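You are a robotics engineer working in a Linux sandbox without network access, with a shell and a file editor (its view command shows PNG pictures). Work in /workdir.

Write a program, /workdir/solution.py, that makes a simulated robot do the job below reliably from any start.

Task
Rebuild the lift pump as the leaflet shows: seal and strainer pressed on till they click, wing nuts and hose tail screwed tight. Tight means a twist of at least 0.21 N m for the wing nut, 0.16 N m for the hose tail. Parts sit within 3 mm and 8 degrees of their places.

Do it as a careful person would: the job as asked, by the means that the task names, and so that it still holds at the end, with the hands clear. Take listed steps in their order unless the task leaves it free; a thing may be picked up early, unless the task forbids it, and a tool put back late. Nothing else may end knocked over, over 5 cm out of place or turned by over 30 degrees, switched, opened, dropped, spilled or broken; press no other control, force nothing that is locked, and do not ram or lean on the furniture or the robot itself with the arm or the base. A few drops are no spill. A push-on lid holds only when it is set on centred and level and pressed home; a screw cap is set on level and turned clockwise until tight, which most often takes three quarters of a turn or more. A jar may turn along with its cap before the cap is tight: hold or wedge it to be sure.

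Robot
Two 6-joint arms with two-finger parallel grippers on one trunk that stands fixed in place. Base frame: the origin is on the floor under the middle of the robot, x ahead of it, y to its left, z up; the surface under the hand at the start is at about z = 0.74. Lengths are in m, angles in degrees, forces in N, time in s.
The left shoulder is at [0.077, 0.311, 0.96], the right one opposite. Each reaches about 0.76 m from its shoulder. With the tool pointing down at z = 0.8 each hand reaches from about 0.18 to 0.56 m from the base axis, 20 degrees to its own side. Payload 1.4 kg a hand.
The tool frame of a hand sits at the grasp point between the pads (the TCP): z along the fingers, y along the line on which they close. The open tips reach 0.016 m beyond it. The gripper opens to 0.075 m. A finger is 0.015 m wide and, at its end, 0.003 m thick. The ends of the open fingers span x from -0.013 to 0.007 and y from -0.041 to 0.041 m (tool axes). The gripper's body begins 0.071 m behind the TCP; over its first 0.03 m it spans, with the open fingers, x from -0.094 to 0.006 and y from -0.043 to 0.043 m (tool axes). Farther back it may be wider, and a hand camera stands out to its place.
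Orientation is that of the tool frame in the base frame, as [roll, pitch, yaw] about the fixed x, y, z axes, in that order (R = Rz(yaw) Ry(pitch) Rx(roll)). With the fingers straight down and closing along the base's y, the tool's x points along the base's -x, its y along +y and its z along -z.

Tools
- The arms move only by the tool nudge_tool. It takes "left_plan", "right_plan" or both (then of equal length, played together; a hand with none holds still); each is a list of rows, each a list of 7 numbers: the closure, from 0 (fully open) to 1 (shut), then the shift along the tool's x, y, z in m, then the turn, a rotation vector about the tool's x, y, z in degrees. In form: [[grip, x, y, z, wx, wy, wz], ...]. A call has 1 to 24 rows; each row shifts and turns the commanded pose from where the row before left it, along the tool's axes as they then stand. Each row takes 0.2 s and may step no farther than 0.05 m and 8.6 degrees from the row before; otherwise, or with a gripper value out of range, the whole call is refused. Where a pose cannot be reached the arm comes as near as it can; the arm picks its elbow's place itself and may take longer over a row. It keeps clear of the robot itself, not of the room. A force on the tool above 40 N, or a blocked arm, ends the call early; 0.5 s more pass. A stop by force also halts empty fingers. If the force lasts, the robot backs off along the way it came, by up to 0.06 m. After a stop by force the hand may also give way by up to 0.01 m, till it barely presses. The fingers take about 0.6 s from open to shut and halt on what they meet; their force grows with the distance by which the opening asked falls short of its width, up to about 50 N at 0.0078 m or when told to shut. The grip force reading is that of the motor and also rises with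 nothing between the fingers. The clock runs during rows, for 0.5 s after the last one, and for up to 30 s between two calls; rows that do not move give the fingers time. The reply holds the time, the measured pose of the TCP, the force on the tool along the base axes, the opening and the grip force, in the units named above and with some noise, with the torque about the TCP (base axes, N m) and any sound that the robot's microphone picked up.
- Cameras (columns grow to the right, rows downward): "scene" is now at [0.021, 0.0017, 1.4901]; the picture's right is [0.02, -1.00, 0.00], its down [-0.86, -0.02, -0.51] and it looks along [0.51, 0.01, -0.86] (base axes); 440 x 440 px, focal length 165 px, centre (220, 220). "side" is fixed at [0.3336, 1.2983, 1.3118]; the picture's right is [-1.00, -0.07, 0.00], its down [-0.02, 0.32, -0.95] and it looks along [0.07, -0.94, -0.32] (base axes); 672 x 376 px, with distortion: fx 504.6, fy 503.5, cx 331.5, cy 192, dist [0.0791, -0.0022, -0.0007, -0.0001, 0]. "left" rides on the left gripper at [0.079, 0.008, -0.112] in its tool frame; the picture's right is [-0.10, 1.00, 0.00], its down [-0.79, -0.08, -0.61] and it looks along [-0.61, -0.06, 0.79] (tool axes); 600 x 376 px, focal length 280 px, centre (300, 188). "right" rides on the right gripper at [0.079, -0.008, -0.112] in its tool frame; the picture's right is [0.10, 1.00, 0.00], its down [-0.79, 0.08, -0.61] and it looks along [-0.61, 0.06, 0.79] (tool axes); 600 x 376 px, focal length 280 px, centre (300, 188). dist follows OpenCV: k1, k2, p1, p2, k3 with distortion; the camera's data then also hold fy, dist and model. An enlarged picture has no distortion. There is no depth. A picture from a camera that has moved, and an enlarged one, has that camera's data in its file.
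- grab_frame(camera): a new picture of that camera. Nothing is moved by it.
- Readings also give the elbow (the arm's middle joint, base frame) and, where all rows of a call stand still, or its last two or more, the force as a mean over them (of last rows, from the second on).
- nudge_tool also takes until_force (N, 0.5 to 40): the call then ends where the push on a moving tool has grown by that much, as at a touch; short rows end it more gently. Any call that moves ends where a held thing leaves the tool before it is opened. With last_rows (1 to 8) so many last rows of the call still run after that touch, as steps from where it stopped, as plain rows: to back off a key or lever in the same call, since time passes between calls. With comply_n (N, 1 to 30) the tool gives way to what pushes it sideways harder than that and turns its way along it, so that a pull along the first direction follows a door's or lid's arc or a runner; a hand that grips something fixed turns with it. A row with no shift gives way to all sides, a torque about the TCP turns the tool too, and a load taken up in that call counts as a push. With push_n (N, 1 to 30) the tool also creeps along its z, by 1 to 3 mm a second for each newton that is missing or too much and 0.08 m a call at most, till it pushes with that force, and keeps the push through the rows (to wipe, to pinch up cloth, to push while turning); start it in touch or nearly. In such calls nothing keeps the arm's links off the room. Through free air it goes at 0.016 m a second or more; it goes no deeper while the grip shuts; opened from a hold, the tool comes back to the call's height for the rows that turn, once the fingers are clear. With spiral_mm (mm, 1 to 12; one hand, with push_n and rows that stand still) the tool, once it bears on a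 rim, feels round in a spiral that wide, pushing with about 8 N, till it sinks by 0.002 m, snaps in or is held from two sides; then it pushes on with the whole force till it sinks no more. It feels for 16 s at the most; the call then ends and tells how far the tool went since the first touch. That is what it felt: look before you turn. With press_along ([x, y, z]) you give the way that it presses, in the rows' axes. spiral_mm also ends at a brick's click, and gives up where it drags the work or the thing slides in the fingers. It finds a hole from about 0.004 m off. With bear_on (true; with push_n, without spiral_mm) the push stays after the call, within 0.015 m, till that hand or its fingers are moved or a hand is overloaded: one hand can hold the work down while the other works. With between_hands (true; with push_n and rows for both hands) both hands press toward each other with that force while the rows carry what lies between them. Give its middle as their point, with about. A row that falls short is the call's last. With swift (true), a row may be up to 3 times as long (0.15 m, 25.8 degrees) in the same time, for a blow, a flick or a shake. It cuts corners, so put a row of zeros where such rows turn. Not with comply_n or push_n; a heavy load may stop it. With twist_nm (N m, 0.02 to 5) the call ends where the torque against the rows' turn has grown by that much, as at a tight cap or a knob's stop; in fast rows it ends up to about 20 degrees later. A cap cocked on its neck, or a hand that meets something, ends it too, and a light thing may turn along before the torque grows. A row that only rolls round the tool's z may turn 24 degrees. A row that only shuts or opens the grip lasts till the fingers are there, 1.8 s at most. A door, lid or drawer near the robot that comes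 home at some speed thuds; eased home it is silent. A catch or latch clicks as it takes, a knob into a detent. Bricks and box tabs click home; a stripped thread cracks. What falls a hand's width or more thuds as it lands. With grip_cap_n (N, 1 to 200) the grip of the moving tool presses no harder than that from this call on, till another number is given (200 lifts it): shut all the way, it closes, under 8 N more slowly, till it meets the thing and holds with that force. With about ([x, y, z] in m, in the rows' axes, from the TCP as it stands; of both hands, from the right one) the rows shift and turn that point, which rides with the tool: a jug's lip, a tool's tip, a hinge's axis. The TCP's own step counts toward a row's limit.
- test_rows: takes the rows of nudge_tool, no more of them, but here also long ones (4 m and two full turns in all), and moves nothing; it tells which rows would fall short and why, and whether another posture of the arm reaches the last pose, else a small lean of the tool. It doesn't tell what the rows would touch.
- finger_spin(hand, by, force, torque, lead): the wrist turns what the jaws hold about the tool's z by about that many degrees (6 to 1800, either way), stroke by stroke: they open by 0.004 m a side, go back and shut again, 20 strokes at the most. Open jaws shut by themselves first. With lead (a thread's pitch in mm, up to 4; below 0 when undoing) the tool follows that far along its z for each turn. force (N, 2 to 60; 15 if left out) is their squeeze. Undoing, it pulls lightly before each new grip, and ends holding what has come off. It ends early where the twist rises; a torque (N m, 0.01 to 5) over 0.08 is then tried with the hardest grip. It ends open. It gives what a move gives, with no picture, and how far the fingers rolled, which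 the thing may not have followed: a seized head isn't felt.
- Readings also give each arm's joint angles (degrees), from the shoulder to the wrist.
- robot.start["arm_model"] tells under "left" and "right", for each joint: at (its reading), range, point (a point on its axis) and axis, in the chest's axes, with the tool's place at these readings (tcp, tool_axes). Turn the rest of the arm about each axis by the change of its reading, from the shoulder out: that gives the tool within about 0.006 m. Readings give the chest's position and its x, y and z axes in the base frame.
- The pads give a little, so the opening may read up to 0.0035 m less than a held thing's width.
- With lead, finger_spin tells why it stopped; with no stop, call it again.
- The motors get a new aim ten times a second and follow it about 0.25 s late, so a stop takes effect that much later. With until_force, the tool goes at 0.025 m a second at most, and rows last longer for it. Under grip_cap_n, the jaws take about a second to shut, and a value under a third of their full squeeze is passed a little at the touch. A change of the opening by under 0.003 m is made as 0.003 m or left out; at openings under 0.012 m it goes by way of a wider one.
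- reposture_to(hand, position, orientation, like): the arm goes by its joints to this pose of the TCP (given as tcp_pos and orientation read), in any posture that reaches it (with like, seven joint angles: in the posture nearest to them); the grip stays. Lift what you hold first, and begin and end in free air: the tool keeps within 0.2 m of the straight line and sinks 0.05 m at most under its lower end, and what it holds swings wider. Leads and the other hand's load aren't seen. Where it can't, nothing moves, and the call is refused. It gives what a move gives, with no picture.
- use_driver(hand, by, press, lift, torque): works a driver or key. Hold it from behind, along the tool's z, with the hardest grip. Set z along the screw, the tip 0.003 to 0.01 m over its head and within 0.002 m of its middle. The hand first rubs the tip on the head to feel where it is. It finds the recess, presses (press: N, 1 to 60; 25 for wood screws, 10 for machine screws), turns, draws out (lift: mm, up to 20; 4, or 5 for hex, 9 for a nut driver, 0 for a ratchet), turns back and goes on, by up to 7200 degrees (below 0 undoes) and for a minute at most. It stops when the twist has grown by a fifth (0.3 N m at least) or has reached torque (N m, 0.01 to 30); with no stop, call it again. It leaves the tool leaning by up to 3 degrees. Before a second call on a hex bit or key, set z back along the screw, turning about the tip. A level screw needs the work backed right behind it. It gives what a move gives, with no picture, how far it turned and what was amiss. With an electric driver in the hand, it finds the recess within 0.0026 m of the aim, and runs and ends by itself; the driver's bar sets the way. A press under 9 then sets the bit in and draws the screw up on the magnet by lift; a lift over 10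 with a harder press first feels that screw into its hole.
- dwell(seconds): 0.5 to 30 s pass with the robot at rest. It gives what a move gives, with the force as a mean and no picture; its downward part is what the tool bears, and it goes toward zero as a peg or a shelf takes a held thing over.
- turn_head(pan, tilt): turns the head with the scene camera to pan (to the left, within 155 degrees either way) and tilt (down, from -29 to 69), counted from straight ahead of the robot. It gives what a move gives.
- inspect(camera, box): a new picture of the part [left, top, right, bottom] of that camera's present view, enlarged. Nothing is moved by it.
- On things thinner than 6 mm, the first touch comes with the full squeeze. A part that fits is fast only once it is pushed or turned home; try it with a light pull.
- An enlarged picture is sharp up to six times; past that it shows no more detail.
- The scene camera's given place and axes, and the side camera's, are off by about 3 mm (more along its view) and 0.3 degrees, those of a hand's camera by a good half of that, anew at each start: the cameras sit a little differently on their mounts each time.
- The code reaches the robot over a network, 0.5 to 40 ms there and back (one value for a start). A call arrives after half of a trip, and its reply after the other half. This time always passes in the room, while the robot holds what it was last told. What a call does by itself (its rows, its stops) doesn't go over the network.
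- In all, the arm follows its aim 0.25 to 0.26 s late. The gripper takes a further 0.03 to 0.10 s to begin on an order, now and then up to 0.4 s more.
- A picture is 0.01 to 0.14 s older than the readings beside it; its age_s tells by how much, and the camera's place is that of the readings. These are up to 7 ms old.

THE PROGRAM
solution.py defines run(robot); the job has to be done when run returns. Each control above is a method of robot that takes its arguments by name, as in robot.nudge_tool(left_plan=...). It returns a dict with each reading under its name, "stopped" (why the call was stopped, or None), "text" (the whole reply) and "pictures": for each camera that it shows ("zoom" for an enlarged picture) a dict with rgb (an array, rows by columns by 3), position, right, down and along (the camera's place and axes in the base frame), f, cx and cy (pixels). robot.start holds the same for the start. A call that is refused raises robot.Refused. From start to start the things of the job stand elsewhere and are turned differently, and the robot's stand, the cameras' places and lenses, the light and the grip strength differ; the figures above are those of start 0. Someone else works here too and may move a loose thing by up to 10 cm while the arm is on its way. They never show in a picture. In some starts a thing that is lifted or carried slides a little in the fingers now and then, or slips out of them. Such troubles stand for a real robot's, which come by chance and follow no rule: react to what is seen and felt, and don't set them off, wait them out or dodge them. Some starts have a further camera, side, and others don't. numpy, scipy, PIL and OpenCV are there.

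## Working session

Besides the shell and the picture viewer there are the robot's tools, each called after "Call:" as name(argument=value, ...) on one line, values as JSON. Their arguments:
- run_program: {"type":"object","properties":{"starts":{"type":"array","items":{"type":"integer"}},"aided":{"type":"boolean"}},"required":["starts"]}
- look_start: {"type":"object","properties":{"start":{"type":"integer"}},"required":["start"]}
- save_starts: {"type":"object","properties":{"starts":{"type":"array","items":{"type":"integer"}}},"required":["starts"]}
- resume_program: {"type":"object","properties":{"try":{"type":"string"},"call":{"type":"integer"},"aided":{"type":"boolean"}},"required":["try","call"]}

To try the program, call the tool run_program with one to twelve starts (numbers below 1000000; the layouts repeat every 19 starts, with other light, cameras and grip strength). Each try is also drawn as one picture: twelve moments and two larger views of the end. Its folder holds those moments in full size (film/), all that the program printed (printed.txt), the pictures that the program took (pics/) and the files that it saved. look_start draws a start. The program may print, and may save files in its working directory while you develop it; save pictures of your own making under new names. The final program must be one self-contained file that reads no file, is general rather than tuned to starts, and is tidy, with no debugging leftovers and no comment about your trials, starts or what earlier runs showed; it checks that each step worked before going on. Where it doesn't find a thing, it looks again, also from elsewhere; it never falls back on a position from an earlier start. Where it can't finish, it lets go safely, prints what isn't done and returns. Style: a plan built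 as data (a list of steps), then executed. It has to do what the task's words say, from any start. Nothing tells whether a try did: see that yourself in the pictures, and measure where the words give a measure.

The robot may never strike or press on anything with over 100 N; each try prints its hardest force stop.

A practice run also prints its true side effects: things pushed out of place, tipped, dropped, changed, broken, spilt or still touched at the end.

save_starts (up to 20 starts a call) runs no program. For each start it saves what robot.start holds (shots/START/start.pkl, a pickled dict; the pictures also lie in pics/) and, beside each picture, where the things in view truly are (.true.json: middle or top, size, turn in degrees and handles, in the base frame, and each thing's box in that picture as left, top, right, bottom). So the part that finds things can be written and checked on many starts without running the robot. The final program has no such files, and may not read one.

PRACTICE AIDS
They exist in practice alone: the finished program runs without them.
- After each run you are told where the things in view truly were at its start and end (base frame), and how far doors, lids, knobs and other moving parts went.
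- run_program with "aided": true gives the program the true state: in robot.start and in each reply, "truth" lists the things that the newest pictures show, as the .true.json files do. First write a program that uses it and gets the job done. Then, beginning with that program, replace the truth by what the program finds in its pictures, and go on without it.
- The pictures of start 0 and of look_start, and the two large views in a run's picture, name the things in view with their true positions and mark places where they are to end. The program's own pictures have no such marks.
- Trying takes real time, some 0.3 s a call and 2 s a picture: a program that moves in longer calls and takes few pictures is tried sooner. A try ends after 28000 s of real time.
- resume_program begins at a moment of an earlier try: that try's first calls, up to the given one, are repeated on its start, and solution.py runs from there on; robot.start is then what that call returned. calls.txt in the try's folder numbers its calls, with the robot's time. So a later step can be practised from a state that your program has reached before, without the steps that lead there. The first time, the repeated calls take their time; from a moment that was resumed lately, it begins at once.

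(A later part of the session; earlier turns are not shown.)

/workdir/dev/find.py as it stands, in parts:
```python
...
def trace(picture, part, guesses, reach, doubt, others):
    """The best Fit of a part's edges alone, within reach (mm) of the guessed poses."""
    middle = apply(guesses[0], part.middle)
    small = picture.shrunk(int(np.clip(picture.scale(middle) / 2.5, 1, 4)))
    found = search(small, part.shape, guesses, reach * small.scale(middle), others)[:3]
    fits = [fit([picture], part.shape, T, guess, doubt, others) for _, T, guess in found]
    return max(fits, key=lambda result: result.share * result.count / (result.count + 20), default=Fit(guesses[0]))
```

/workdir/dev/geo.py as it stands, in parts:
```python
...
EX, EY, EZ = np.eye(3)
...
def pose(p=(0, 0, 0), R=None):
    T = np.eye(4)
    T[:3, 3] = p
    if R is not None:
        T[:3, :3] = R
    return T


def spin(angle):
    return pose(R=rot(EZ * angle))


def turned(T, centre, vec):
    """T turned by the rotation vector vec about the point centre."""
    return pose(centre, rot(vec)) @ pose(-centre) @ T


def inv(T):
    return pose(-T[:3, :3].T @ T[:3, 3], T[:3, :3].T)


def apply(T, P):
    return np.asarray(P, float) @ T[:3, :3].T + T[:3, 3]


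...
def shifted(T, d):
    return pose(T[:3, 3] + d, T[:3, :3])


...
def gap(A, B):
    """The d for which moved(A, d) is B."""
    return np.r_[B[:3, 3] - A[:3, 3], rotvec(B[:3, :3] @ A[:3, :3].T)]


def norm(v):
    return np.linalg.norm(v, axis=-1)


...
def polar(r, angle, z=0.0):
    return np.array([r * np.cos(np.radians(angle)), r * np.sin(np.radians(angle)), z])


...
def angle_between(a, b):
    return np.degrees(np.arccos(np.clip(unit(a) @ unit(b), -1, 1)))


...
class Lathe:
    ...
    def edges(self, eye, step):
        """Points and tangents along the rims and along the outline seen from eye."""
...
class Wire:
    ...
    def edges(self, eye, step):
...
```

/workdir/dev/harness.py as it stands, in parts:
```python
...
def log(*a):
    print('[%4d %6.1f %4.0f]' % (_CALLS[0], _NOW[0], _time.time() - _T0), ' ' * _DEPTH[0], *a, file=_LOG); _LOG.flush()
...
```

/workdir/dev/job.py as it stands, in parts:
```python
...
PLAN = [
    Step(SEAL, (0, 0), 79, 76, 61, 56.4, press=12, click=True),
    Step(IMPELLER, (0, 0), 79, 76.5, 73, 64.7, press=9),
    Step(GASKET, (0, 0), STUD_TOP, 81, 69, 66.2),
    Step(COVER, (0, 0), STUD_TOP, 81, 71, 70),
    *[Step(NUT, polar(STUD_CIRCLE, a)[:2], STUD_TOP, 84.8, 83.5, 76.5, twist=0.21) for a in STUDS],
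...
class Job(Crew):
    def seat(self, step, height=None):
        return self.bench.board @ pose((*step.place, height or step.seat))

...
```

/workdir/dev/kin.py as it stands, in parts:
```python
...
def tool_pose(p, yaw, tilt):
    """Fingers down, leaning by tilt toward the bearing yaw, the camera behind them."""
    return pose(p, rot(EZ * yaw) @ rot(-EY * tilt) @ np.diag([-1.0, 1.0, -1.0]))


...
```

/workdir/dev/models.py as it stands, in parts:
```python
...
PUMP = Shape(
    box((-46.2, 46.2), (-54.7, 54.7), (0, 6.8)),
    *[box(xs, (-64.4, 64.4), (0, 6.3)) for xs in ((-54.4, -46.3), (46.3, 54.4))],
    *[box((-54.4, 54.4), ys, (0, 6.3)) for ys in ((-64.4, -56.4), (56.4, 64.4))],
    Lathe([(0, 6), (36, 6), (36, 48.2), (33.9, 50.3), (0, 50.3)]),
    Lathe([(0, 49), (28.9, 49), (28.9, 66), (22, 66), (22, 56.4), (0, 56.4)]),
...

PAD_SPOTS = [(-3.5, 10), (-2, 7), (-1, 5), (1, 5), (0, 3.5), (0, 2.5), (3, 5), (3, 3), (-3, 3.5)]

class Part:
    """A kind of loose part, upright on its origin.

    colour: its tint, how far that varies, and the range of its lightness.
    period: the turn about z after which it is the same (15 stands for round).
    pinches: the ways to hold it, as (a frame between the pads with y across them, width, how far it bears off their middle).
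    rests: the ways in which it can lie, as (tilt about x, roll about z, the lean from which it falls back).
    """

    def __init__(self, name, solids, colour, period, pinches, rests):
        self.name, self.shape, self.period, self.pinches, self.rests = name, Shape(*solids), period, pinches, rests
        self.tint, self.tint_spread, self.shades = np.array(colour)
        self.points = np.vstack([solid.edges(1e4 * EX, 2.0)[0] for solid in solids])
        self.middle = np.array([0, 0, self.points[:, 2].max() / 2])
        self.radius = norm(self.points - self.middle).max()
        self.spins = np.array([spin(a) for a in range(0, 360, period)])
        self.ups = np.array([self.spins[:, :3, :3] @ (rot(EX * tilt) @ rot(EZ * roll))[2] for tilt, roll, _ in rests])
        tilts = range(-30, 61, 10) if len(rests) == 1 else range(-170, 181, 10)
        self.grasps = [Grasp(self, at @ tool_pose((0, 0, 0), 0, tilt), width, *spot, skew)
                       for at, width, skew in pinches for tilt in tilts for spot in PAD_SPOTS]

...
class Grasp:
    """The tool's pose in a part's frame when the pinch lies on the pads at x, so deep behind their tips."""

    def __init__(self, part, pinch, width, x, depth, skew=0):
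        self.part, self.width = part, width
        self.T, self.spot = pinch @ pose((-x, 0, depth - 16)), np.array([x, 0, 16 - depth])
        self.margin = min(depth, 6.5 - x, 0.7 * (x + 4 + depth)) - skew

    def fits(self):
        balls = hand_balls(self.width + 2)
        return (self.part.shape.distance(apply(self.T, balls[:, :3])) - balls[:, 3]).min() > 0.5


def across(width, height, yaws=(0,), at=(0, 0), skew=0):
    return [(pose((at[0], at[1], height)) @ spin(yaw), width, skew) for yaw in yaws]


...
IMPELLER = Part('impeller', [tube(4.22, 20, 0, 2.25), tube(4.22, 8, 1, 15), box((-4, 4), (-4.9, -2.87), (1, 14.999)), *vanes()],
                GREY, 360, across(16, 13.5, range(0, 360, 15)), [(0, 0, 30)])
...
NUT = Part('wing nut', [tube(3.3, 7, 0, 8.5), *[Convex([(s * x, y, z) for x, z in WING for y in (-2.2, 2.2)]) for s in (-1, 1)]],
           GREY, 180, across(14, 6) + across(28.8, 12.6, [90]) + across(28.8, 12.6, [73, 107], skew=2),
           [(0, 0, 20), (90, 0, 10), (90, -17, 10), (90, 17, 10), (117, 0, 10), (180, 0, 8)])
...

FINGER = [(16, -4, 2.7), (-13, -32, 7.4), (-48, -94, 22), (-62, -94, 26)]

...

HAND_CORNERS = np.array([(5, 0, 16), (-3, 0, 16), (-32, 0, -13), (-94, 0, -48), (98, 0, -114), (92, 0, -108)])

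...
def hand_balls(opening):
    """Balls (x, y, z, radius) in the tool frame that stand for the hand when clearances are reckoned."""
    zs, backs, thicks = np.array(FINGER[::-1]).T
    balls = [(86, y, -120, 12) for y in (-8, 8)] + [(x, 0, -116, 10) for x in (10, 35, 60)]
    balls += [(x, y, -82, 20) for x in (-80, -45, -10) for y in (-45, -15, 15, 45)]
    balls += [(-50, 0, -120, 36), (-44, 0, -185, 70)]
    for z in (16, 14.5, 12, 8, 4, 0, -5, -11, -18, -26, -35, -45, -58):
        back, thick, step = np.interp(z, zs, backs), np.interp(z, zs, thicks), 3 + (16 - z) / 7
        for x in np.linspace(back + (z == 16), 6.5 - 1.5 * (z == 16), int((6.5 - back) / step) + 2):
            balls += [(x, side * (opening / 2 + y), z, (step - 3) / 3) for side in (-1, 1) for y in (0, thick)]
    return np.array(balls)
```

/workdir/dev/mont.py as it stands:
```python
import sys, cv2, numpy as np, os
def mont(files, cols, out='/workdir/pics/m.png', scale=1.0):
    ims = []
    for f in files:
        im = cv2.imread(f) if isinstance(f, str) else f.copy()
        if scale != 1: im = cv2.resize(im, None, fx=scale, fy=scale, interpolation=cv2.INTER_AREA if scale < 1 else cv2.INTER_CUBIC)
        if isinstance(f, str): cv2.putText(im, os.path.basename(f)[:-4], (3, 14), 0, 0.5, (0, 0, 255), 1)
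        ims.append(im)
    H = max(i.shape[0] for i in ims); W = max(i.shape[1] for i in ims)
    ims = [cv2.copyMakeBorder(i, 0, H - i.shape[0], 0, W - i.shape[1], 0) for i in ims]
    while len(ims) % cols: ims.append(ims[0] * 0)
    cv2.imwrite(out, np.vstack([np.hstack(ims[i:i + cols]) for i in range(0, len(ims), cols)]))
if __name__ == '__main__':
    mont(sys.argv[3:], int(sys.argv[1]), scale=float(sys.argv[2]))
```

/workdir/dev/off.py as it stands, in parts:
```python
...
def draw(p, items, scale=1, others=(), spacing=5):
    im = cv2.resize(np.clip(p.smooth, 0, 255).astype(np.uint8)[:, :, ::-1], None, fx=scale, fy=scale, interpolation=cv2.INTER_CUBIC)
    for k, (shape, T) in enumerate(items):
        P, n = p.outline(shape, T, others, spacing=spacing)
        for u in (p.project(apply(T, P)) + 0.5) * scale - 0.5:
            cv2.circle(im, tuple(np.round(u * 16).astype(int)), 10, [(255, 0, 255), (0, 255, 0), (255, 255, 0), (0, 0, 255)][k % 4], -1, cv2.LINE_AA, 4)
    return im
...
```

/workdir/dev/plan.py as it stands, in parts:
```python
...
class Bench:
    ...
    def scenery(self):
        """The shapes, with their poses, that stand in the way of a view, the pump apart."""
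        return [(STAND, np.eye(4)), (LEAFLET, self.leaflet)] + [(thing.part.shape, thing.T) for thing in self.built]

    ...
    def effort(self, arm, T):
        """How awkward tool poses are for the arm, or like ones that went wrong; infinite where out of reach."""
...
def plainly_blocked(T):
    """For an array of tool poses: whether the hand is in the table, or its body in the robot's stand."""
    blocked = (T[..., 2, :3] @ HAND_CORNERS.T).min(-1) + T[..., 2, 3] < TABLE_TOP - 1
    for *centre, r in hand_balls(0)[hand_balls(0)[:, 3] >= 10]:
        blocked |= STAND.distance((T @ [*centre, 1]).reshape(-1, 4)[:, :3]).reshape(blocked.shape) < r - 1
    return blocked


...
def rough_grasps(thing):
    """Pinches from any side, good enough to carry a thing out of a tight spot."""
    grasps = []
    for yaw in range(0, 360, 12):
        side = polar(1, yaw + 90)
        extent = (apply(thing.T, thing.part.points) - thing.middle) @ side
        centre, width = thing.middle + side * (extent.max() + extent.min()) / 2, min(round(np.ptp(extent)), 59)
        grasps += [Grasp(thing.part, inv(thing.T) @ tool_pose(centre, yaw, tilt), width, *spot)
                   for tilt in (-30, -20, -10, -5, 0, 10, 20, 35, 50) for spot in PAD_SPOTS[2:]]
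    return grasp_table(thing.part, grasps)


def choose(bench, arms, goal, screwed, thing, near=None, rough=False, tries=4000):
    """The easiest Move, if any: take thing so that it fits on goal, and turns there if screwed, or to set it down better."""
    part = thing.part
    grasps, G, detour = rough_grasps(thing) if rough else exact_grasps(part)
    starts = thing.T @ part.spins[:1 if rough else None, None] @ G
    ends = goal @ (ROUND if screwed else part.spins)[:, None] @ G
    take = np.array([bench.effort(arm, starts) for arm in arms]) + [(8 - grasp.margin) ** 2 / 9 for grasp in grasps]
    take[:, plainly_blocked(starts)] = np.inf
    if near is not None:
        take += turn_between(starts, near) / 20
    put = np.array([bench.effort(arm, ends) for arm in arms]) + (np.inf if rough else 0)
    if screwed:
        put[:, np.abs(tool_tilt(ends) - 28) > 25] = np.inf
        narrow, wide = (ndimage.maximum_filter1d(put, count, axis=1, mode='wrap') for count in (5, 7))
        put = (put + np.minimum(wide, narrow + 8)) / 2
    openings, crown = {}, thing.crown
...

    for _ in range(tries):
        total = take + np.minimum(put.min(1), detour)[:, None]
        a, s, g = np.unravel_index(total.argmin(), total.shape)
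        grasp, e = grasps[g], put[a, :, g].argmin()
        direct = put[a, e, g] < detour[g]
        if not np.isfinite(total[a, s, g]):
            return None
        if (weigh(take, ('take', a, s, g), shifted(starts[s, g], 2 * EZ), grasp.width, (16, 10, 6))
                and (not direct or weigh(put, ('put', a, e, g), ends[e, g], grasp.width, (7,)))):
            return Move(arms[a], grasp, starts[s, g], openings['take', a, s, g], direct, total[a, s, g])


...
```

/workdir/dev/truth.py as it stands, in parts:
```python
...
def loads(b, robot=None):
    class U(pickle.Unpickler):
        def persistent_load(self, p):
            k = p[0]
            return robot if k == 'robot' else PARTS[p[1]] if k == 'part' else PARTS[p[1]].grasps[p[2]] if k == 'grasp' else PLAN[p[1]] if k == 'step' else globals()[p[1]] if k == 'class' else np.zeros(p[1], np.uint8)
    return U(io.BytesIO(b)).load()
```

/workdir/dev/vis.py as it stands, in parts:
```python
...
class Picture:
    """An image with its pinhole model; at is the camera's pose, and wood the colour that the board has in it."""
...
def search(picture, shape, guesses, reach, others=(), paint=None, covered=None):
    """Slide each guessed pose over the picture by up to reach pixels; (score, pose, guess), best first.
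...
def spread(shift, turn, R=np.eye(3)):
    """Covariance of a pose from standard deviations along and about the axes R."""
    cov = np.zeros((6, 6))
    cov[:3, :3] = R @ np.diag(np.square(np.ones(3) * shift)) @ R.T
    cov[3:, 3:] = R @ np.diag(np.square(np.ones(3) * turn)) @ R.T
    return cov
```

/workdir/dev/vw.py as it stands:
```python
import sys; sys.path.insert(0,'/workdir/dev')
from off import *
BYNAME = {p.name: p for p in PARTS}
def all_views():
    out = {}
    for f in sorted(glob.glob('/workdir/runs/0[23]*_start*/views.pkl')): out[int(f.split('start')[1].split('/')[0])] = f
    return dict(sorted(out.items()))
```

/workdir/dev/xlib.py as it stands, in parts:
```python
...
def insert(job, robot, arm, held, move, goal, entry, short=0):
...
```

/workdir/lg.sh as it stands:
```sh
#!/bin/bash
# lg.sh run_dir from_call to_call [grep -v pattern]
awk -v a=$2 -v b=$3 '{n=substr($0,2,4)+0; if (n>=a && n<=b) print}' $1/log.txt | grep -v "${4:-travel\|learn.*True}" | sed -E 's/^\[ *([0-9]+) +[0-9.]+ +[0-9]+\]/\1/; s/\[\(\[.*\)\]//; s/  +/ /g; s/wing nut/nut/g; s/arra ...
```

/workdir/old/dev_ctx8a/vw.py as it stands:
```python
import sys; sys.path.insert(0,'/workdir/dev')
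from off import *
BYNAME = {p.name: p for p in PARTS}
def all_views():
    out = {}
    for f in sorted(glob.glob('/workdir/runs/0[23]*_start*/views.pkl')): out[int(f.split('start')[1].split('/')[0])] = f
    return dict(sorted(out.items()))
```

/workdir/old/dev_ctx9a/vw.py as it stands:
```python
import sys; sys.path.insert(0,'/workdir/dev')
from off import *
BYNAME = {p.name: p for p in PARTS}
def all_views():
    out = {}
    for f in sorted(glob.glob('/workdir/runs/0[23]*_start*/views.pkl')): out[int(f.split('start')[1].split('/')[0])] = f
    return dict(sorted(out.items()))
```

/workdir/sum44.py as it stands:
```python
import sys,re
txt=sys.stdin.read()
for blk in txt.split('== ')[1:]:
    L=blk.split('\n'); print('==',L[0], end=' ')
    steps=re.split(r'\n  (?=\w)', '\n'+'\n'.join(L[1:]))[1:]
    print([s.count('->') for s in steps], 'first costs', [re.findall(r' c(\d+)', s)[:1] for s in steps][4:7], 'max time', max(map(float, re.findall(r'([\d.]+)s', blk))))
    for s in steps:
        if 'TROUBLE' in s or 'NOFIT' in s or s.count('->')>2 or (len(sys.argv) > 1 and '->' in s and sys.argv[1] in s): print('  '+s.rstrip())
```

View /workdir/pics/m.png

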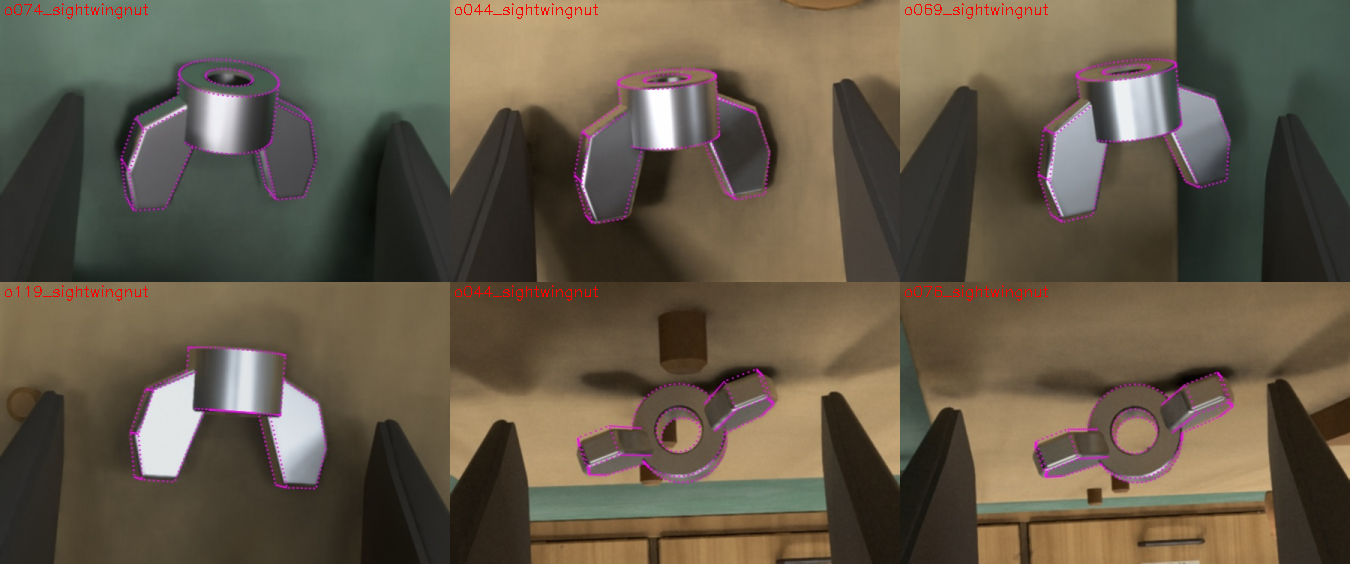

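```bash
cd /workdir; W=190 ./lg.sh runs/032_start50 791 935 "learn.*True\|travel\|SURVEY" | grep -v " mid .* tilt [0-9]* yaw [-0-9]*$" | head -70
```

```text
791 on seat nut True 0.46 [ 0.13 0.13 0.78 -0.28 0.26 125.47] 9.2] yaw 35 tilt 15 side 0 [] o137
791 STEP 7 strainer again 0
791 LOCATE strainer
795 sight True strainer mid [ 433.4 -257.5 751. ] tilt 1 yaw -3 moved [-0.15 0.39 -0.04 0.17 -0.44 -8.36] ['0.46/0.82/1.21', '0.12/0.60/0.55'] [] o138
795 choose ('right', 'p [ 427.1 -258.8 760. ] yaw 12 tilt 41 side 0', 'w 34/50', ([ 1, 0, 11]), 'direct', '', 'c4 0.2s')
798 sight True strainer mid [ 434.4 -257.2 750.7] tilt 1 yaw -4 moved [ 0.76 0.18 -0.23 -0.67 1.32 -0.52] ['0.44/0.78/1.21'] o139
798 choose ('right', 'p [ 428.3 -258.3 759.9] yaw 11 tilt 39 side -0', 'w 34/50', ([ 1, 0, 11]), 'direct', '', 'c4 0.1s')
801 sight True strainer mid [ 434.6 -256.6 750.7] tilt 1 yaw -6 moved [ 0.31 0.65 -0.02 0.35 -0.31 -2.21] ['0.39/0.66/0.90'] o140
802 grip right 0.0 -> 32.6
804 held True strainer 0.48 [-1.37 0.25 -0.42 1.79 -1.04 3.27] open 32.6 world strainer mid [ 433.9 -254.7 790.8] tilt 1 yaw 7 [] o141
804 PUT ON
807 held True strainer 0.43 [-0.25 -0.05 0.34 0.49 0.06 0.68] open 32.6 world strainer mid [498.7 70.5 879.6] tilt 1 yaw 37 o142
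810 held True strainer 0.44 [-0.07 0.01 0.07 0.09 -0.03 -0.03] open 32.6 world strainer mid [498.8 72.5 870.6] tilt 0 yaw 38 o143
813 settle [ 3.59 1.27 1.35 0. -0.02 0.24] tries 3
817 feel_in False [9.57 7.89 3.94] calls 4 F [4.5, 4.2, 2.6]
821 held True strainer 0.43 [-0.01 -0.01 0.01 0.21 0.08 0.21] open 32.6 world strainer mid [498.3 70.5 878.4] tilt 1 yaw 38 o144
824 held True strainer 0.44 [ 0.01 0. -0.01 0.11 0. 0.07] open 32.6 world strainer mid [500.1 70.9 872.4] tilt 0 yaw 38 o145
827 settle [ 2. 1.78 -0.91 -0.24 0.17 -0.07] tries 3
831 feel_in False [9.89 8.55 3.72] calls 4 F [3.3, 3.0, 1.8]
835 held True strainer 0.44 [ 0.02 0.01 -0.01 0.32 0.19 0.42] open 32.6 world strainer mid [499.8 69.8 876.6] tilt 1 yaw 37 o146
838 held True strainer 0.43 [ 0.01 -0. -0.05 0.02 -0.05 -0.01] open 32.6 world strainer mid [499.4 69.7 867.3] tilt 0 yaw 38 o147
841 settle [ 1.9 1.72 0.75 -0.22 -0.04 0.03] tries 3
845 feel_in False [9.38 7.56 3.55] calls 4 F [0.3, -0.1, 0.7]
849 held True strainer 0.43 [ 0.03 0.03 -0.02 0.18 0.16 0.36] open 32.6 world strainer mid [499.9 69.7 876.1] tilt 1 yaw 37 o148
852 held True strainer 0.47 [ 0.01 -0.04 -0.05 0.13 -0.02 -0.08] open 32.6 world strainer mid [500.4 70.3 869.8] tilt 0 yaw 38 o149
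855 settle [ 1.25 2.92 -0.77 -0.04 0.13 -0.14] tries 3
859 feel_in False [10.31 7.04 3.64] calls 4 F [3.6, 2.6, 1.5]
860 !! put_on Trouble the strainer does not go on 
860 RECOVER
861 SET DOWN
870 STEP 7 strainer again 1
874 on seat strainer False 0.08 [ 0.23 0.36 14.21 -2.78 -0.88 0.23] 9] yaw -28 tilt 30 side -0 [] o150
874 LOCATE strainer
878 sight True strainer mid [401.2 1.7 765.1] tilt 1 yaw -8 moved [ 1.07 1.84 0.08 0.43 0.88 -44.82] ['0.39/0.82/1.20', '0.17/0.71/0.62'] [] o151
878 choose ('left', 'p [396.2 5.5 774.2] yaw -38 tilt 29 side 0', 'w 34/50', ([-1, 0, 11]), 'direct', '', 'c2 0.1s')
881 sight False strainer mid [401.2 1.7 765.1] tilt 1 yaw -8 moved [0. 0. 0. 0. 0. 0.] ['0.01/0.01/-0.33'] o152
882 sight False strainer mid [401.2 1.7 765.1] tilt 1 yaw -8 moved [0. 0. 0. 0. 0. 0.] ['0.03/0.05/-0.31', '0.05/0.09/-0.14'] [] o153
882 !! carry_out Trouble the strainer is not where it was 
882 RECOVER
885 STEP 7 strainer again 2
888 on seat strainer False 0.07 [ 0.18 0.35 14.44 -2.96 -0.91 0.48] ] yaw -28 tilt 30 side -0 [] o154
888 LOCATE strainer
892 sight False strainer mid [401.2 1.7 765.1] tilt 1 yaw -8 moved [0. 0. 0. 0. 0. 0.] ['0.07/0.01/-0.31', '0.06/0.12/-0.11'] [] o155
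902 runners-up [('strainer', ([355., 192., 762.])), ('hose tail', ([417., 253., 774.])), ('hose tail', ([425., 314., 767.]))]
906 sight True strainer mid [409.3 68.9 764.9] tilt 1 yaw -1 moved [ 0.39 0.01 -0.12 -0.34 -0.82 5.21] ['0.49/0.82/1.29', '0.16/0.67/0.67'] [] o157
906 choose ('left', 'p [403. 67.3 773.8] yaw 14 tilt 31 side -0', 'w 34/50', ([-1, 0, 11]), 'direct', '', 'c3 0.1s')
909 sight True strainer mid [410.1 68.6 765.2] tilt 1 yaw -10 moved [ 0.52 -0.16 0.37 0.36 1.66 -9.38] ['0.39/0.64/0.93'] o158
909 choose ('left', 'p [404.3 66.4 774.4] yaw 20 tilt 29 side 0', 'w 34/50', ([-1, 0, 11]), 'direct', '', 'c3 0.1s')
912 sight True strainer mid [410.6 69. 765.2] tilt 1 yaw -6 moved [ 0.52 0.28 0. -0.3 -0.34 4.33] ['0.38/0.39/0.54'] o159
913 grip left 0.0 -> 32.6
915 held True strainer 0.38 [-0.6 -0.25 0.19 0.91 0.17 0.7 ] open 32.6 world strainer mid [410.1 69.1 804.4] tilt 1 yaw 19 [] o160
915 PUT ON
918 held True strainer 0.39 [-0.21 0. 0.31 -0.7 -0.03 -0.43] open 32.6 world strainer mid [496. 68.1 879.2] tilt 0 yaw -30 o161
921 held True strainer 0.34 [0.06 0.01 0.2 0.02 0.42 0.29] open 32.6 world strainer mid [496.7 68.8 867.8] tilt 1 yaw -30 o162
924 settle [ 0.14 -0.09 -0.06 0.06 0.11 -0.11] tries 3
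925 feel_in True [ 1.5 0.35 -2.5 ] calls 1 F [-0.3, -0.5, 1.1]
930 on seat strainer True 0.47 [ 0.25 0.28 1.43 -0.4 1.13 -4.1 ] 7] yaw -30 tilt 31 side -0 [] o163
930 PRESS 27
932 grip left 8.0 -> 7.1
935 settle [ 0.27 -0.15 0.48 0.09 -0.28 0.1 ] tries 2
```

```bash
cd /workdir; W=190 ./lg.sh runs/032_start50 804 832 "held" ; grep -h "settle" runs/03[12]*/log.txt | sed -E 's/.*settle \[ *//; s/\].*tries//' | awk '{d=sqrt($1*$1+$2*$2); n++; if (d>1) b++; if (d>1.5) c++; if (d>2) e++} END {print n,b,c,e}'; grep -H "feel_in False" runs/0[23]*/log.txt | cut -c1-140 | tail -20
```

```text
804 PUT ON
804 travel right p [491.6 64.2 888.5] yaw 42 tilt 39 side -1
806 learn right True 0.71 n279 [-0.18 -0.02 -0.82 -0.06 0.04 -0. ] q3 68 
809 learn right True 0.71 n297 [ 0.41 -0.01 0.37 0.04 -0.04 -0.03] q3 70 
813 settle [ 3.59 1.27 1.35 0. -0.02 0.24] tries 3
817 feel_in False [9.57 7.89 3.94] calls 4 F [4.5, 4.2, 2.6]
818 travel right p [491.3 63.8 888.6] yaw 43 tilt 39 side -1
820 learn right True 0.74 n290 [-0.25 0.26 0.01 0.02 0.01 0.02] q3 69 
823 learn right True 0.74 n286 [-0.08 0.02 -0.33 -0.02 0.01 -0.01] q3 70 
827 settle [ 2. 1.78 -0.91 -0.24 0.17 -0.07] tries 3
831 feel_in False [9.89 8.55 3.72] calls 4 F [3.3, 3.0, 1.8]
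832 travel right p [491.3 63.7 888.6] yaw 43 tilt 39 side -1
85 16 11 7
runs/028_start1/log.txt:[ 131  154.3  254]    feel_in False [ 2.93 -2.49  0.42] calls 4 F [0.7, 0.4, -0.1]
runs/028_start17/log.txt:[ 884 1218.4 2197]    feel_in False [1.56 1.18 0.31] calls 4 F [-1.3, 2.6, 1.8]
runs/032_start42/log.txt:[ 540  769.6 1744]    feel_in False [-0.09  0.03  1.31] calls 4 F [-5.6, 5.8, 0.0]
runs/032_start50/log.txt:[ 817 1123.1 3306]    feel_in False [9.57 7.89 3.94] calls 4 F [4.5, 4.2, 2.6]
runs/032_start50/log.txt:[ 831 1142.2 3368]    feel_in False [9.89 8.55 3.72] calls 4 F [3.3, 3.0, 1.8]
runs/032_start50/log.txt:[ 845 1161.5 3431]    feel_in False [9.38 7.56 3.55] calls 4 F [0.3, -0.1, 0.7]
runs/032_start50/log.txt:[ 859 1180.6 3493]    feel_in False [10.31  7.04  3.64] calls 4 F [3.6, 2.6, 1.5]
```

```bash
cd /workdir; for f in runs/02[89]*/log.txt runs/03[012]*/log.txt; do awk -v f=${f:5:11} '/STEP/{s=$0; sub(/.*STEP [0-9] /,"",s); sub(/ again.*/,"",s)} /PRESS/{s=s"P"} /travel/{t=$0; sub(/.*tilt /,"",t); sub(/ side.*/,"",t)} /settle/{e=$0; sub(/.*settle \[ */,"",e); split(e,a," "); tr=$NF} /feel_in/{x=$0; sub(/.*feel_in /,"",x); sub(/ F .*/,"",x); if (x !~ /calls 1$/) print f,s,"t"t,"settle",a[1],a[2],a[3],tr,"->",x}' $f; done | sed -E 's/ +/ /g'; grep -h "feel_in" runs/02[89]*/log.txt runs/03[012]*/log.txt | wc -l
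```

```text
028_start1/ impellerPP t20 settle -0. 0.37 1.01 1 -> False [ 2.93 -2.49 0.42] calls 4
028_start1/ gasket t10 settle 0.02 0.07 0.29 3 -> True [ 0.34 2.32 -6.23] calls 2
028_start11 strainer t29 settle 0.05 0.13 -0.29 3 -> True [-0.28 1.55 -5.66] calls 2
028_start17 wing nut t19 settle -0.84 1.61 1.55 3 -> True [ 0.68 0.78 -0.31] calls 3
028_start17 wing nut t10 settle -1.24 -2.79 -1. 3 -> True [ 0.1 0.36 -2.02] calls 2
028_start17 hose tail t20 settle -0.41 1.58 -1.83 3 -> False [1.56 1.18 0.31] calls 4
028_start6/ wing nut t9 settle -0.91 -0.04 -0.87 3 -> True [ 0.84 1.66 -0.87] calls 2
029_start38 seal t19 settle 0.08 0.64 -0.45 2 -> True [ 1.31 2.05 -7.63] calls 2
029_start38 impeller t30 settle 0.23 -0.15 -1. 1 -> True [ 0.95 1.72 -0.65] calls 2
029_start38 wing nut t19 settle -1.78 -1.03 -0.03 3 -> True [ 1.32 2.21 -1.11] calls 2
029_start52 wing nut t20 settle 0.08 -0.39 2.32 3 -> True [-0.68 1.48 -1.91] calls 4
029_start52 hose tail t17 settle -2.09 1.21 -3.41 3 -> True [-0.41 1.92 -1.1 ] calls 3
031_start26 gasket t9 settle -0.15 0.71 -1.24 3 -> True [ 0.86 2.24 -4.42] calls 2
031_start26 strainer t12 settle 0.45 -0.1 -0.08 1 -> True [ 0.08 -0.27 -4.6 ] calls 3
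031_start36 strainer t59 settle -0.24 -0.6 -1.35 3 -> True [ 1. 1.27 -4.2 ] calls 2
032_start42 impellerPP t20 settle -1.51 0.45 -0.23 3 -> True [ 0.45 -2.67 -1.26] calls 4
032_start42 wing nut t19 settle 0.39 0.03 -3.16 3 -> False [-0.09 0.03 1.31] calls 4
032_start42 wing nut t19 settle -0.01 -0.49 -1.16 3 -> True [ 0.29 1.21 -0.61] calls 2
032_start50 seal t18 settle -0.37 0.18 1.15 3 -> True [ 2. 1.69 -5.56] calls 2
032_start50 strainer t39 settle 3.59 1.27 1.35 3 -> False [9.57 7.89 3.94] calls 4
032_start50 strainer t39 settle 2. 1.78 -0.91 3 -> False [9.89 8.55 3.72] calls 4
032_start50 strainer t39 settle 1.9 1.72 0.75 3 -> False [9.38 7.56 3.55] calls 4
032_start50 strainer t39 settle 1.25 2.92 -0.77 3 -> False [10.31 7.04 3.64] calls 4
032_start50 poppet t69 settle 2.4 0.6 1.22 3 -> True [ 2.52 1.49 -7.61] calls 3
032_start50 hose tail t20 settle -1.23 0.05 -0.85 3 -> True [-0.12 -0.07 -1.63] calls 2
165
```

```bash
cd /workdir; for f in runs/02[5-9]*/log.txt runs/03[012]*/log.txt; do awk -v f=${f:5:11} '/STEP/{s=$0; sub(/.*STEP [0-9] /,"",s); sub(/ again.*/,"",s)} /TAKE|PUT ON|SET DOWN|SCREW|PRESS/{ph=$0; sub(/^\[[^]]*\] */,"",ph); ph=substr(ph,1,8); t0=substr($0,7,6)} / grip .* 0.0 ->/{g=substr($0,7,6); op=$NF} /<nudge.*left the tool/{print f,substr($0,2,4),s,"|",ph,"| s since grip",substr($0,7,6)-g,"op",op}' $f; done; ls -d runs/02[5-9]* runs/03[012]* | wc -l;  grep -c "TAKE" runs/02[5-9]*/log.txt runs/03[012]*/log.txt | awk -F: '{s+=$2} END {print s}'
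```

```text
028_start1/  373 wing nut | SCREW | s since grip 177.5 op 28.6
028_start11  649 wing nut | SCREW | s since grip 136.9 op 28.5
028_start17  454 wing nut | SCREW | s since grip 142.3 op 28.5
028_start17  628 wing nut | SET DOWN | s since grip 7 op 27.7
029_start52  380 wing nut | SCREW | s since grip 55.2 op 28.4
029_start52  541 wing nut | SET DOWN | s since grip 7.8 op 27.6
029_start52  640 wing nut | SCREW | s since grip 81.1 op 28.6
031_start35  137 gasket | TAKE gas | s since grip 1 op 13.0
031_start35  221 wing nut | SET DOWN | s since grip 4 op 27.9
032_start42  436 wing nut | TAKE win | s since grip 1.3 op 27.8
032_start42  476 wing nut | TAKE win | s since grip 1.5 op 28.0
032_start42  588 wing nut | SCREW | s since grip 115.3 op 28.6
032_start50  521 wing nut | SCREW | s since grip 139.4 op 28.7
23
230
```

```bash
cd /workdir; cp -r dev old/dev_ctx10a; python3 - <<'E'
import re
def sub(f,a,b,n=1):
    s=open(f).read(); assert s.count(a)>=1,(f,a); assert n==0 or s.count(a)==n,(f,a,s.count(a)); open(f,'w').write(s.replace(a,b))
m='dev/models.py'
sub(m,"PAD_SPOTS = [(-3.5, 10), (-2, 7), (-1, 5), (1, 5), (0, 3.5), (0, 2.5), (3, 5), (3, 3), (-3, 3.5)]",
      "PAD_SPOTS = [(-3.5, 10), (-2, 7), (1, 7), (-4.5, 5.5), (-1, 5), (1, 5), (0, 3.5), (0, 2.5), (3, 5), (3, 3), (-3, 3.5)]")
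sub(m,"    pinches: the ways to hold it, as (a frame between the pads with y across them, width, how far it bears off their middle).",
      "    pinches: the ways to hold it, as (a frame between the pads with y across them, width, the way from there to a contact).")
sub(m,"""        self.grasps = [Grasp(self, at @ tool_pose((0, 0, 0), 0, tilt), width, *spot, skew)
                       for at, width, skew in pinches for tilt in tilts for spot in PAD_SPOTS]""",
"""        self.grasps = [Grasp(self, at @ tool_pose((0, 0, 0), 0, tilt), width, contact, *spot)
                       for at, width, contact in pinches for tilt in tilts for spot in PAD_SPOTS]""")
sub(m,'''    """The tool's pose in a part's frame when the pinch lies on the pads at x, so deep behind their tips."""

    def __init__(self, part, pinch, width, x, depth, skew=0):
        self.part, self.width = part, width
        self.T, self.spot = pinch @ pose((-x, 0, depth - 16)), np.array([x, 0, 16 - depth])
        self.margin = min(depth, 6.5 - x, 0.7 * (x + 4 + depth)) - skew
''','''    """The tool's pose in a part's frame when the pinch lies on the pads at x, so deep behind their tips.

    margin: how far both contacts are from the pads' edges.
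    """

    def __init__(self, part, pinch, width, contact, x, depth):
        self.part, self.width = part, width
        self.T, self.spot = pinch @ pose((-x, 0, depth - 16)), np.array([x, 0, 16 - depth])
        dx, _, dz = contact @ pinch[:3, :3]
        self.margin = min(depth - abs(dz), 6.5 - x - abs(dx), 0.75 * (x + 7 + 0.8 * depth - abs(dx - 0.8 * dz)))
''')
sub(m,'''def across(width, height, yaws=(0,), at=(0, 0), skew=0):
    return [(pose((at[0], at[1], height)) @ spin(yaw), width, skew) for yaw in yaws]''',
'''def across(width, height, yaws=(0,), at=(0, 0), contact=0 * EX):
    return [(pose((at[0], at[1], height)) @ spin(yaw), width, contact) for yaw in yaws]''')
sub(m,"across(28.8, 12.6, [73, 107], skew=2)","across(28.8, 12.6, [73, 107], contact=12 * EX)")
sub(m,"FINGER = [(16, -4, 2.7),","FINGER = [(16, -8, 2.7),")
sub(m,"HAND_CORNERS = np.array([(5, 0, 16), (-3, 0, 16),","HAND_CORNERS = np.array([(5.5, 0, 16), (-8, 0, 16),")
sub(m,"np.linspace(back + (z == 16), 6.5 - 1.5 * (z == 16), int((6.5 - back) / step) + 2)","np.linspace(back, 6.5 - (z == 16), int((6.5 - back) / step) + 2)")
p='dev/plan.py'
sub(p,'''    grasps = []
    for yaw in range(0, 360, 12):
        side = polar(1, yaw + 90)
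        extent = (apply(thing.T, thing.part.points) - thing.middle) @ side
        centre, width = thing.middle + side * (extent.max() + extent.min()) / 2, min(round(np.ptp(extent)), 59)
        grasps += [Grasp(thing.part, inv(thing.T) @ tool_pose(centre, yaw, tilt), width, *spot)
                   for tilt in (-30, -20, -10, -5, 0, 10, 20, 35, 50) for spot in PAD_SPOTS[2:]]
''','''    grasps, P = [], apply(thing.T, thing.part.points)
    for yaw in range(0, 360, 12):
        extent = P @ polar(1, yaw + 90)
        a, b = P[extent > extent.max() - 1].mean(0), P[extent < extent.min() + 1].mean(0)
        width, contact = min(round(np.ptp(extent)), 59), 0.4 * (a - b) @ thing.T[:3, :3]
        grasps += [Grasp(thing.part, inv(thing.T) @ tool_pose((a + b) / 2, yaw, tilt), width, contact, *spot)
                   for tilt in (-30, -20, -10, -5, 0, 10, 20, 35, 50) for spot in PAD_SPOTS[1:]]
''')
sub(p,'''    take = np.array([bench.effort(arm, starts) for arm in arms]) + [(8 - grasp.margin) ** 2 / 9 for grasp in grasps]
    take[:, plainly_blocked(starts)] = np.inf''','''    margins = np.array([grasp.margin for grasp in grasps])
    take = np.array([bench.effort(arm, starts) for arm in arms]) + (8 - margins) ** 2 / 9 + 2 * np.maximum(2.5 - margins, 0) ** 2
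    take[:, plainly_blocked(pose(EZ) @ starts)] = np.inf''')
sub(p,"shifted(starts[s, g], 2 * EZ), grasp.width","shifted(starts[s, g], 3 * EZ), grasp.width")
E
cat dev/t44.py; cat dev/sum44.py; cat dev/t56.py
```

```text
cat: dev/t44.py: No such file or directory
cat: dev/sum44.py: No such file or directory
cat: dev/t56.py: No such file or directory
```

```bash
cd /workdir; cat t44.py; cat sum44.py; cat t56.py; ls *.txt *.out 2>/dev/null
```

```text
import sys; sys.path.insert(0,'/workdir/dev')
from vw import *
ST = {**pickle.load(open('statesa.pkl','rb')), **pickle.load(open('statesb.pkl','rb'))}
class R: pass
def tl(T): return 'yaw %4.0f tilt %3.0f side %3.0f' % (bearing(np.cross(T[:3, 1], EZ)), tool_tilt(T), np.degrees(np.arcsin(T[2, 1])))
def setup(i):
    r = R(); r.start = pickle.load(open(f'shots/{i}/start.pkl', 'rb')); job = Job(r); S = ST[i]
    b = job.bench = Bench(S['board']); b.table, b.open_ground, b.leaflet = S['table'], S['open_ground'], S['leaflet']; b.loose = [Thing(PARTS[k], T) for k, T in S['loose']]
    return job
def rest(part, T, bench):
    k = part.leans(T[2, :3]).argmin(); tilt = part.rests[k][0]
    ups = part.spins[:, :3, :3] @ rot(EX * tilt)[2]; u = ups[(ups @ T[2, :3]).argmax()]
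    w = T[:3, :3] @ u; Rn = rot(unit(np.cross(w, EZ) + 1e-9 * EX) * angle_between(w, EZ)) @ T[:3, :3]
    m = apply(T, part.middle); return shifted(part.standing(Rn), [m[0], m[1], bench.ground(m)[0]])
if __name__ == '__main__':
  for i in [int(a) for a in sys.argv[1].split(',')]:
    job = setup(i); b = job.bench; print('==', i, b.board[:2, 3].round())
    for step in PLAN:
        part = step.part; things = [t for t in b.loose if t.part is part]
        if not things: print('   no', part.name); continue
        thing = things[0]; line = '  %-9s' % part.name
        try:
          for n in range(5):
            t0 = time.time(); goal, tilts = job.seat(step, step.release), (5, 38) if step.twist else (-30, 75)
            m = next_move(b, job.arms, goal, bool(step.twist), thing)
            if not m: raise Trouble('no move')
            arm = m.arm
            line += ' [t%.0f] %s %s w%.0f+%.0f (%.1f,%.1f) c%.0f %.1fs' % (angle_between(thing.T[:3, 2], EZ), arm.hand[0], tl(m.start), m.grasp.width, m.opening - m.grasp.width, m.grasp.spot[0], 16 - m.grasp.spot[2], m.cost, time.time() - t0)
            arm.held = Thing(part, inv(m.grasp.T), m.grasp); b.loose.remove(thing)
            t0 = time.time()
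            T = job.fitting_pose(arm, step) if m.direct else None
            if T is not None: line += ' => %s %.1fs' % (tl(T), time.time() - t0); break
            T = set_down_pose(b, arm, lambda t: choose(b, job.arms, goal, bool(step.twist), t, tries=200)); P = T @ arm.held.T
            line += ' %s-> down tilt %.0f lean %.0f %.1fs\n           ' % ('NOFIT' if m.direct else '', tool_tilt(T), angle_between(P[:3, 2], EZ), time.time() - t0)
            thing = Thing(part, part.settled(P)); b.loose.insert(0, thing)
        except Trouble as e: line += ' TROUBLE %s' % e; b.loose = [t for t in b.loose if t is not thing]
        for a in job.arms: a.held = None
        b.built.append(Thing(part, job.seat(step)))
        print(line)
import sys,re
txt=sys.stdin.read()
for blk in txt.split('== ')[1:]:
    L=blk.split('\n'); print('==',L[0], end=' ')
    steps=re.split(r'\n  (?=\w)', '\n'+'\n'.join(L[1:]))[1:]
    print([s.count('->') for s in steps], 'first costs', [re.findall(r' c(\d+)', s)[:1] for s in steps][4:7], 'max time', max(map(float, re.findall(r'([\d.]+)s', blk))))
    for s in steps:
        if 'TROUBLE' in s or 'NOFIT' in s or s.count('->')>2 or (len(sys.argv) > 1 and '->' in s and sys.argv[1] in s): print('  '+s.rstrip())
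from t44 import *
def play(job, thing):
    b = job.bench; part = thing.part; line = ''; b.loose.insert(0, thing)
    try:
        for n in range(6):
            m = next_move(*job.errand(), thing)
            if not m: raise Trouble('no move')
            arm = m.arm
            line += ' [t%.0f] %s %s w%.0f+%.0f (%.1f,%.1f) c%.0f' % (angle_between(thing.T[:3, 2], EZ), arm.hand[0], tl(m.start), m.grasp.width, m.opening - m.grasp.width, m.grasp.spot[0], 16 - m.grasp.spot[2], m.cost)
            arm.held = Thing(part, inv(m.grasp.T), m.grasp); b.loose.remove(thing)
            T = job.fitting_pose(arm, job.todo[0]) if m.direct else None
            if T is not None: line += ' => %s' % tl(T); break
            T = set_down_pose(b, arm, functools.partial(choose, *job.errand(), tries=200)); P = T @ arm.held.T
            line += ' %s-> down tilt %.0f lean %.0f\n     ' % ('NOFIT' if m.direct else '', tool_tilt(T), angle_between(P[:3, 2], EZ))
            thing = Thing(part, part.settled(P)); b.loose.insert(0, thing)
    except Trouble as e: line += ' TROUBLE %s' % e
    for a in job.arms: a.held = None
    b.loose = [t for t in b.loose if t is not thing]
    print('    ', line)
if __name__ == '__main__':
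    job = loads(open('runs/031_start34/ck_5_0.pkl','rb').read())['job']
    play(job, Thing(NUT, shifted(NUT.standing(rot(EZ * 100)), (450, -50, 754))))
    job = loads(open('runs/031_start35/ck_5_1.pkl','rb').read())['job']; job.bench.loose = [t for t in job.bench.loose if t.part is not NUT]
    for yaw in (0, 35, 90):
        play(job, Thing(NUT, shifted(NUT.standing(rot(EZ * yaw) @ rot(EX * 180)), (506, 155, 740))))
    play(job, Thing(NUT, shifted(NUT.standing(rot(EZ * 100) @ rot(EX * 90)), (164.3, 34.7, 740))))
a.txt
all_truth.txt
b.txt
```

```bash
cd /workdir; cat > t63.py <<'E'
import sys; sys.path.insert(0,'/workdir/dev')
from off import *
import re
ims=[]
for run,names in (('032_start72',None),('032_start42',None),('032_start50',None)):
    L=[l for l in open(f'runs/{run}/log.txt') if 'on seat impeller' in l or 'on seat seal' in l][:6]
    job=loads(open(f'runs/{run}/ck_1_0.pkl','rb').read())['job']; step=PLAN[1]; part=IMPELLER
    for l in L:
        o=re.search(r'(o\d+_seat)',l)[1]
        d=loads(open(f'runs/{run}/{o}.pkl','rb').read()); s=d['shot']; s['rgb']=cv2.imdecode(s['jpg'],1)[:,:,::-1]
        p=Picture(s,d['at'],d['wood']); others=[(PUMP,job.bench.board),*job.bench.scenery()]
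        heights = np.linspace(step.seat, step.caught, 3); out=[]
        for lean in (0,10,20):
            t0=time.time()
            guesses=[turned(job.seat(step,z),job.seat(step,79)[:3,3],polar(lean,b)) for z in heights for b in range(0,360 if lean else 1,45)]
            r=trace(p,part,guesses,4,spread((0.4+(lean>0)*.6,0.4+(lean>0)*.6,4),(2+(lean>0)*3,2+(lean>0)*3,8)),others)
            out.append('%.2f z%.1f xy%.1f lean %.0f'%(r.share,gap(job.seat(step),r.T)[2],norm(gap(job.seat(step),r.T)[:2]),angle_between(r.T[:3,2],EZ)))
            if 'False' in l: ims.append(draw(p,[(part.shape,r.T)],1,others))
        print(run,o,l.split('on seat')[1][:20],' | '.join(out))
cv2.imwrite('pics/m.png',np.vstack([np.hstack([cv2.resize(i,(420,263)) for i in ims[k:k+3]]) for k in (0,3)]))
E
OMP_NUM_THREADS=1 python3 t63.py
```

```text
032_start72 o011_seat  seal True 0.52 [-0. 0.08 z6.4 xy0.1 lean 2 | 0.08 z-2.0 xy2.7 lean 11 | 0.08 z0.6 xy7.5 lean 19
032_start72 o012_seat  seal True 0.54 [-0. 0.06 z-0.5 xy0.9 lean 2 | 0.08 z-0.7 xy2.8 lean 8 | 0.10 z-1.8 xy3.6 lean 19
032_start72 o019_seat  impeller True 0.40  0.40 z11.2 xy0.2 lean 1 | 0.40 z11.5 xy0.5 lean 1 | 0.14 z13.9 xy0.8 lean 20
032_start72 o020_seat  impeller False 0.15 0.14 z10.1 xy0.3 lean 2 | 0.43 z8.9 xy0.8 lean 12 | 0.42 z8.9 xy0.9 lean 13
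032_start72 o021_seat  impeller False 0.20 0.20 z8.8 xy0.1 lean 4 | 0.45 z9.4 xy1.2 lean 12 | 0.45 z9.3 xy1.1 lean 12
032_start72 o031_seat  impeller False 0.21 0.21 z8.6 xy0.1 lean 4 | 0.45 z9.0 xy1.0 lean 12 | 0.43 z9.5 xy1.5 lean 13
032_start42 o011_seat  seal True 0.54 [ 0. 0.07 z0.4 xy1.2 lean 3 | 0.09 z-1.7 xy2.4 lean 10 | 0.09 z1.6 xy4.7 lean 21
032_start42 o012_seat  seal True 0.53 [-0. 0.07 z8.5 xy1.8 lean 6 | 0.12 z-1.4 xy2.7 lean 10 | 0.09 z-1.1 xy4.4 lean 17
032_start42 o019_seat  impeller True 0.48  0.48 z11.5 xy0.4 lean 0 | 0.49 z11.7 xy0.6 lean 0 | 0.18 z14.4 xy0.8 lean 19
032_start42 o020_seat  impeller True 0.25  0.25 z5.9 xy0.3 lean 2 | 0.44 z9.0 xy0.4 lean 14 | 0.45 z8.9 xy0.4 lean 14
032_start42 o021_seat  impeller True 0.39  0.40 z7.0 xy0.1 lean 7 | 0.47 z7.3 xy0.7 lean 8 | 0.46 z7.5 xy0.9 lean 9
032_start42 o022_seat  impeller True 0.46  0.46 z0.5 xy0.0 lean 0 | 0.46 z0.2 xy0.3 lean 0 | 0.22 z-0.1 xy4.1 lean 18
032_start50 o011_seat  seal True 0.45 [ 0. 0.09 z0.0 xy1.2 lean 2 | 0.11 z-1.2 xy1.8 lean 8 | 0.09 z1.4 xy4.2 lean 20
032_start50 o012_seat  seal True 0.62 [-0. 0.10 z0.3 xy1.6 lean 3 | 0.10 z-1.0 xy2.5 lean 9 | 0.08 z0.4 xy3.7 lean 20
032_start50 o019_seat  impeller True 0.50  0.50 z9.9 xy0.2 lean 0 | 0.49 z10.0 xy0.2 lean 0 | 0.17 z10.7 xy2.1 lean 15
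032_start50 o020_seat  impeller True 0.47  0.48 z0.1 xy0.1 lean 0 | 0.43 z0.6 xy0.5 lean 0 | 0.19 z1.9 xy1.1 lean 17
```

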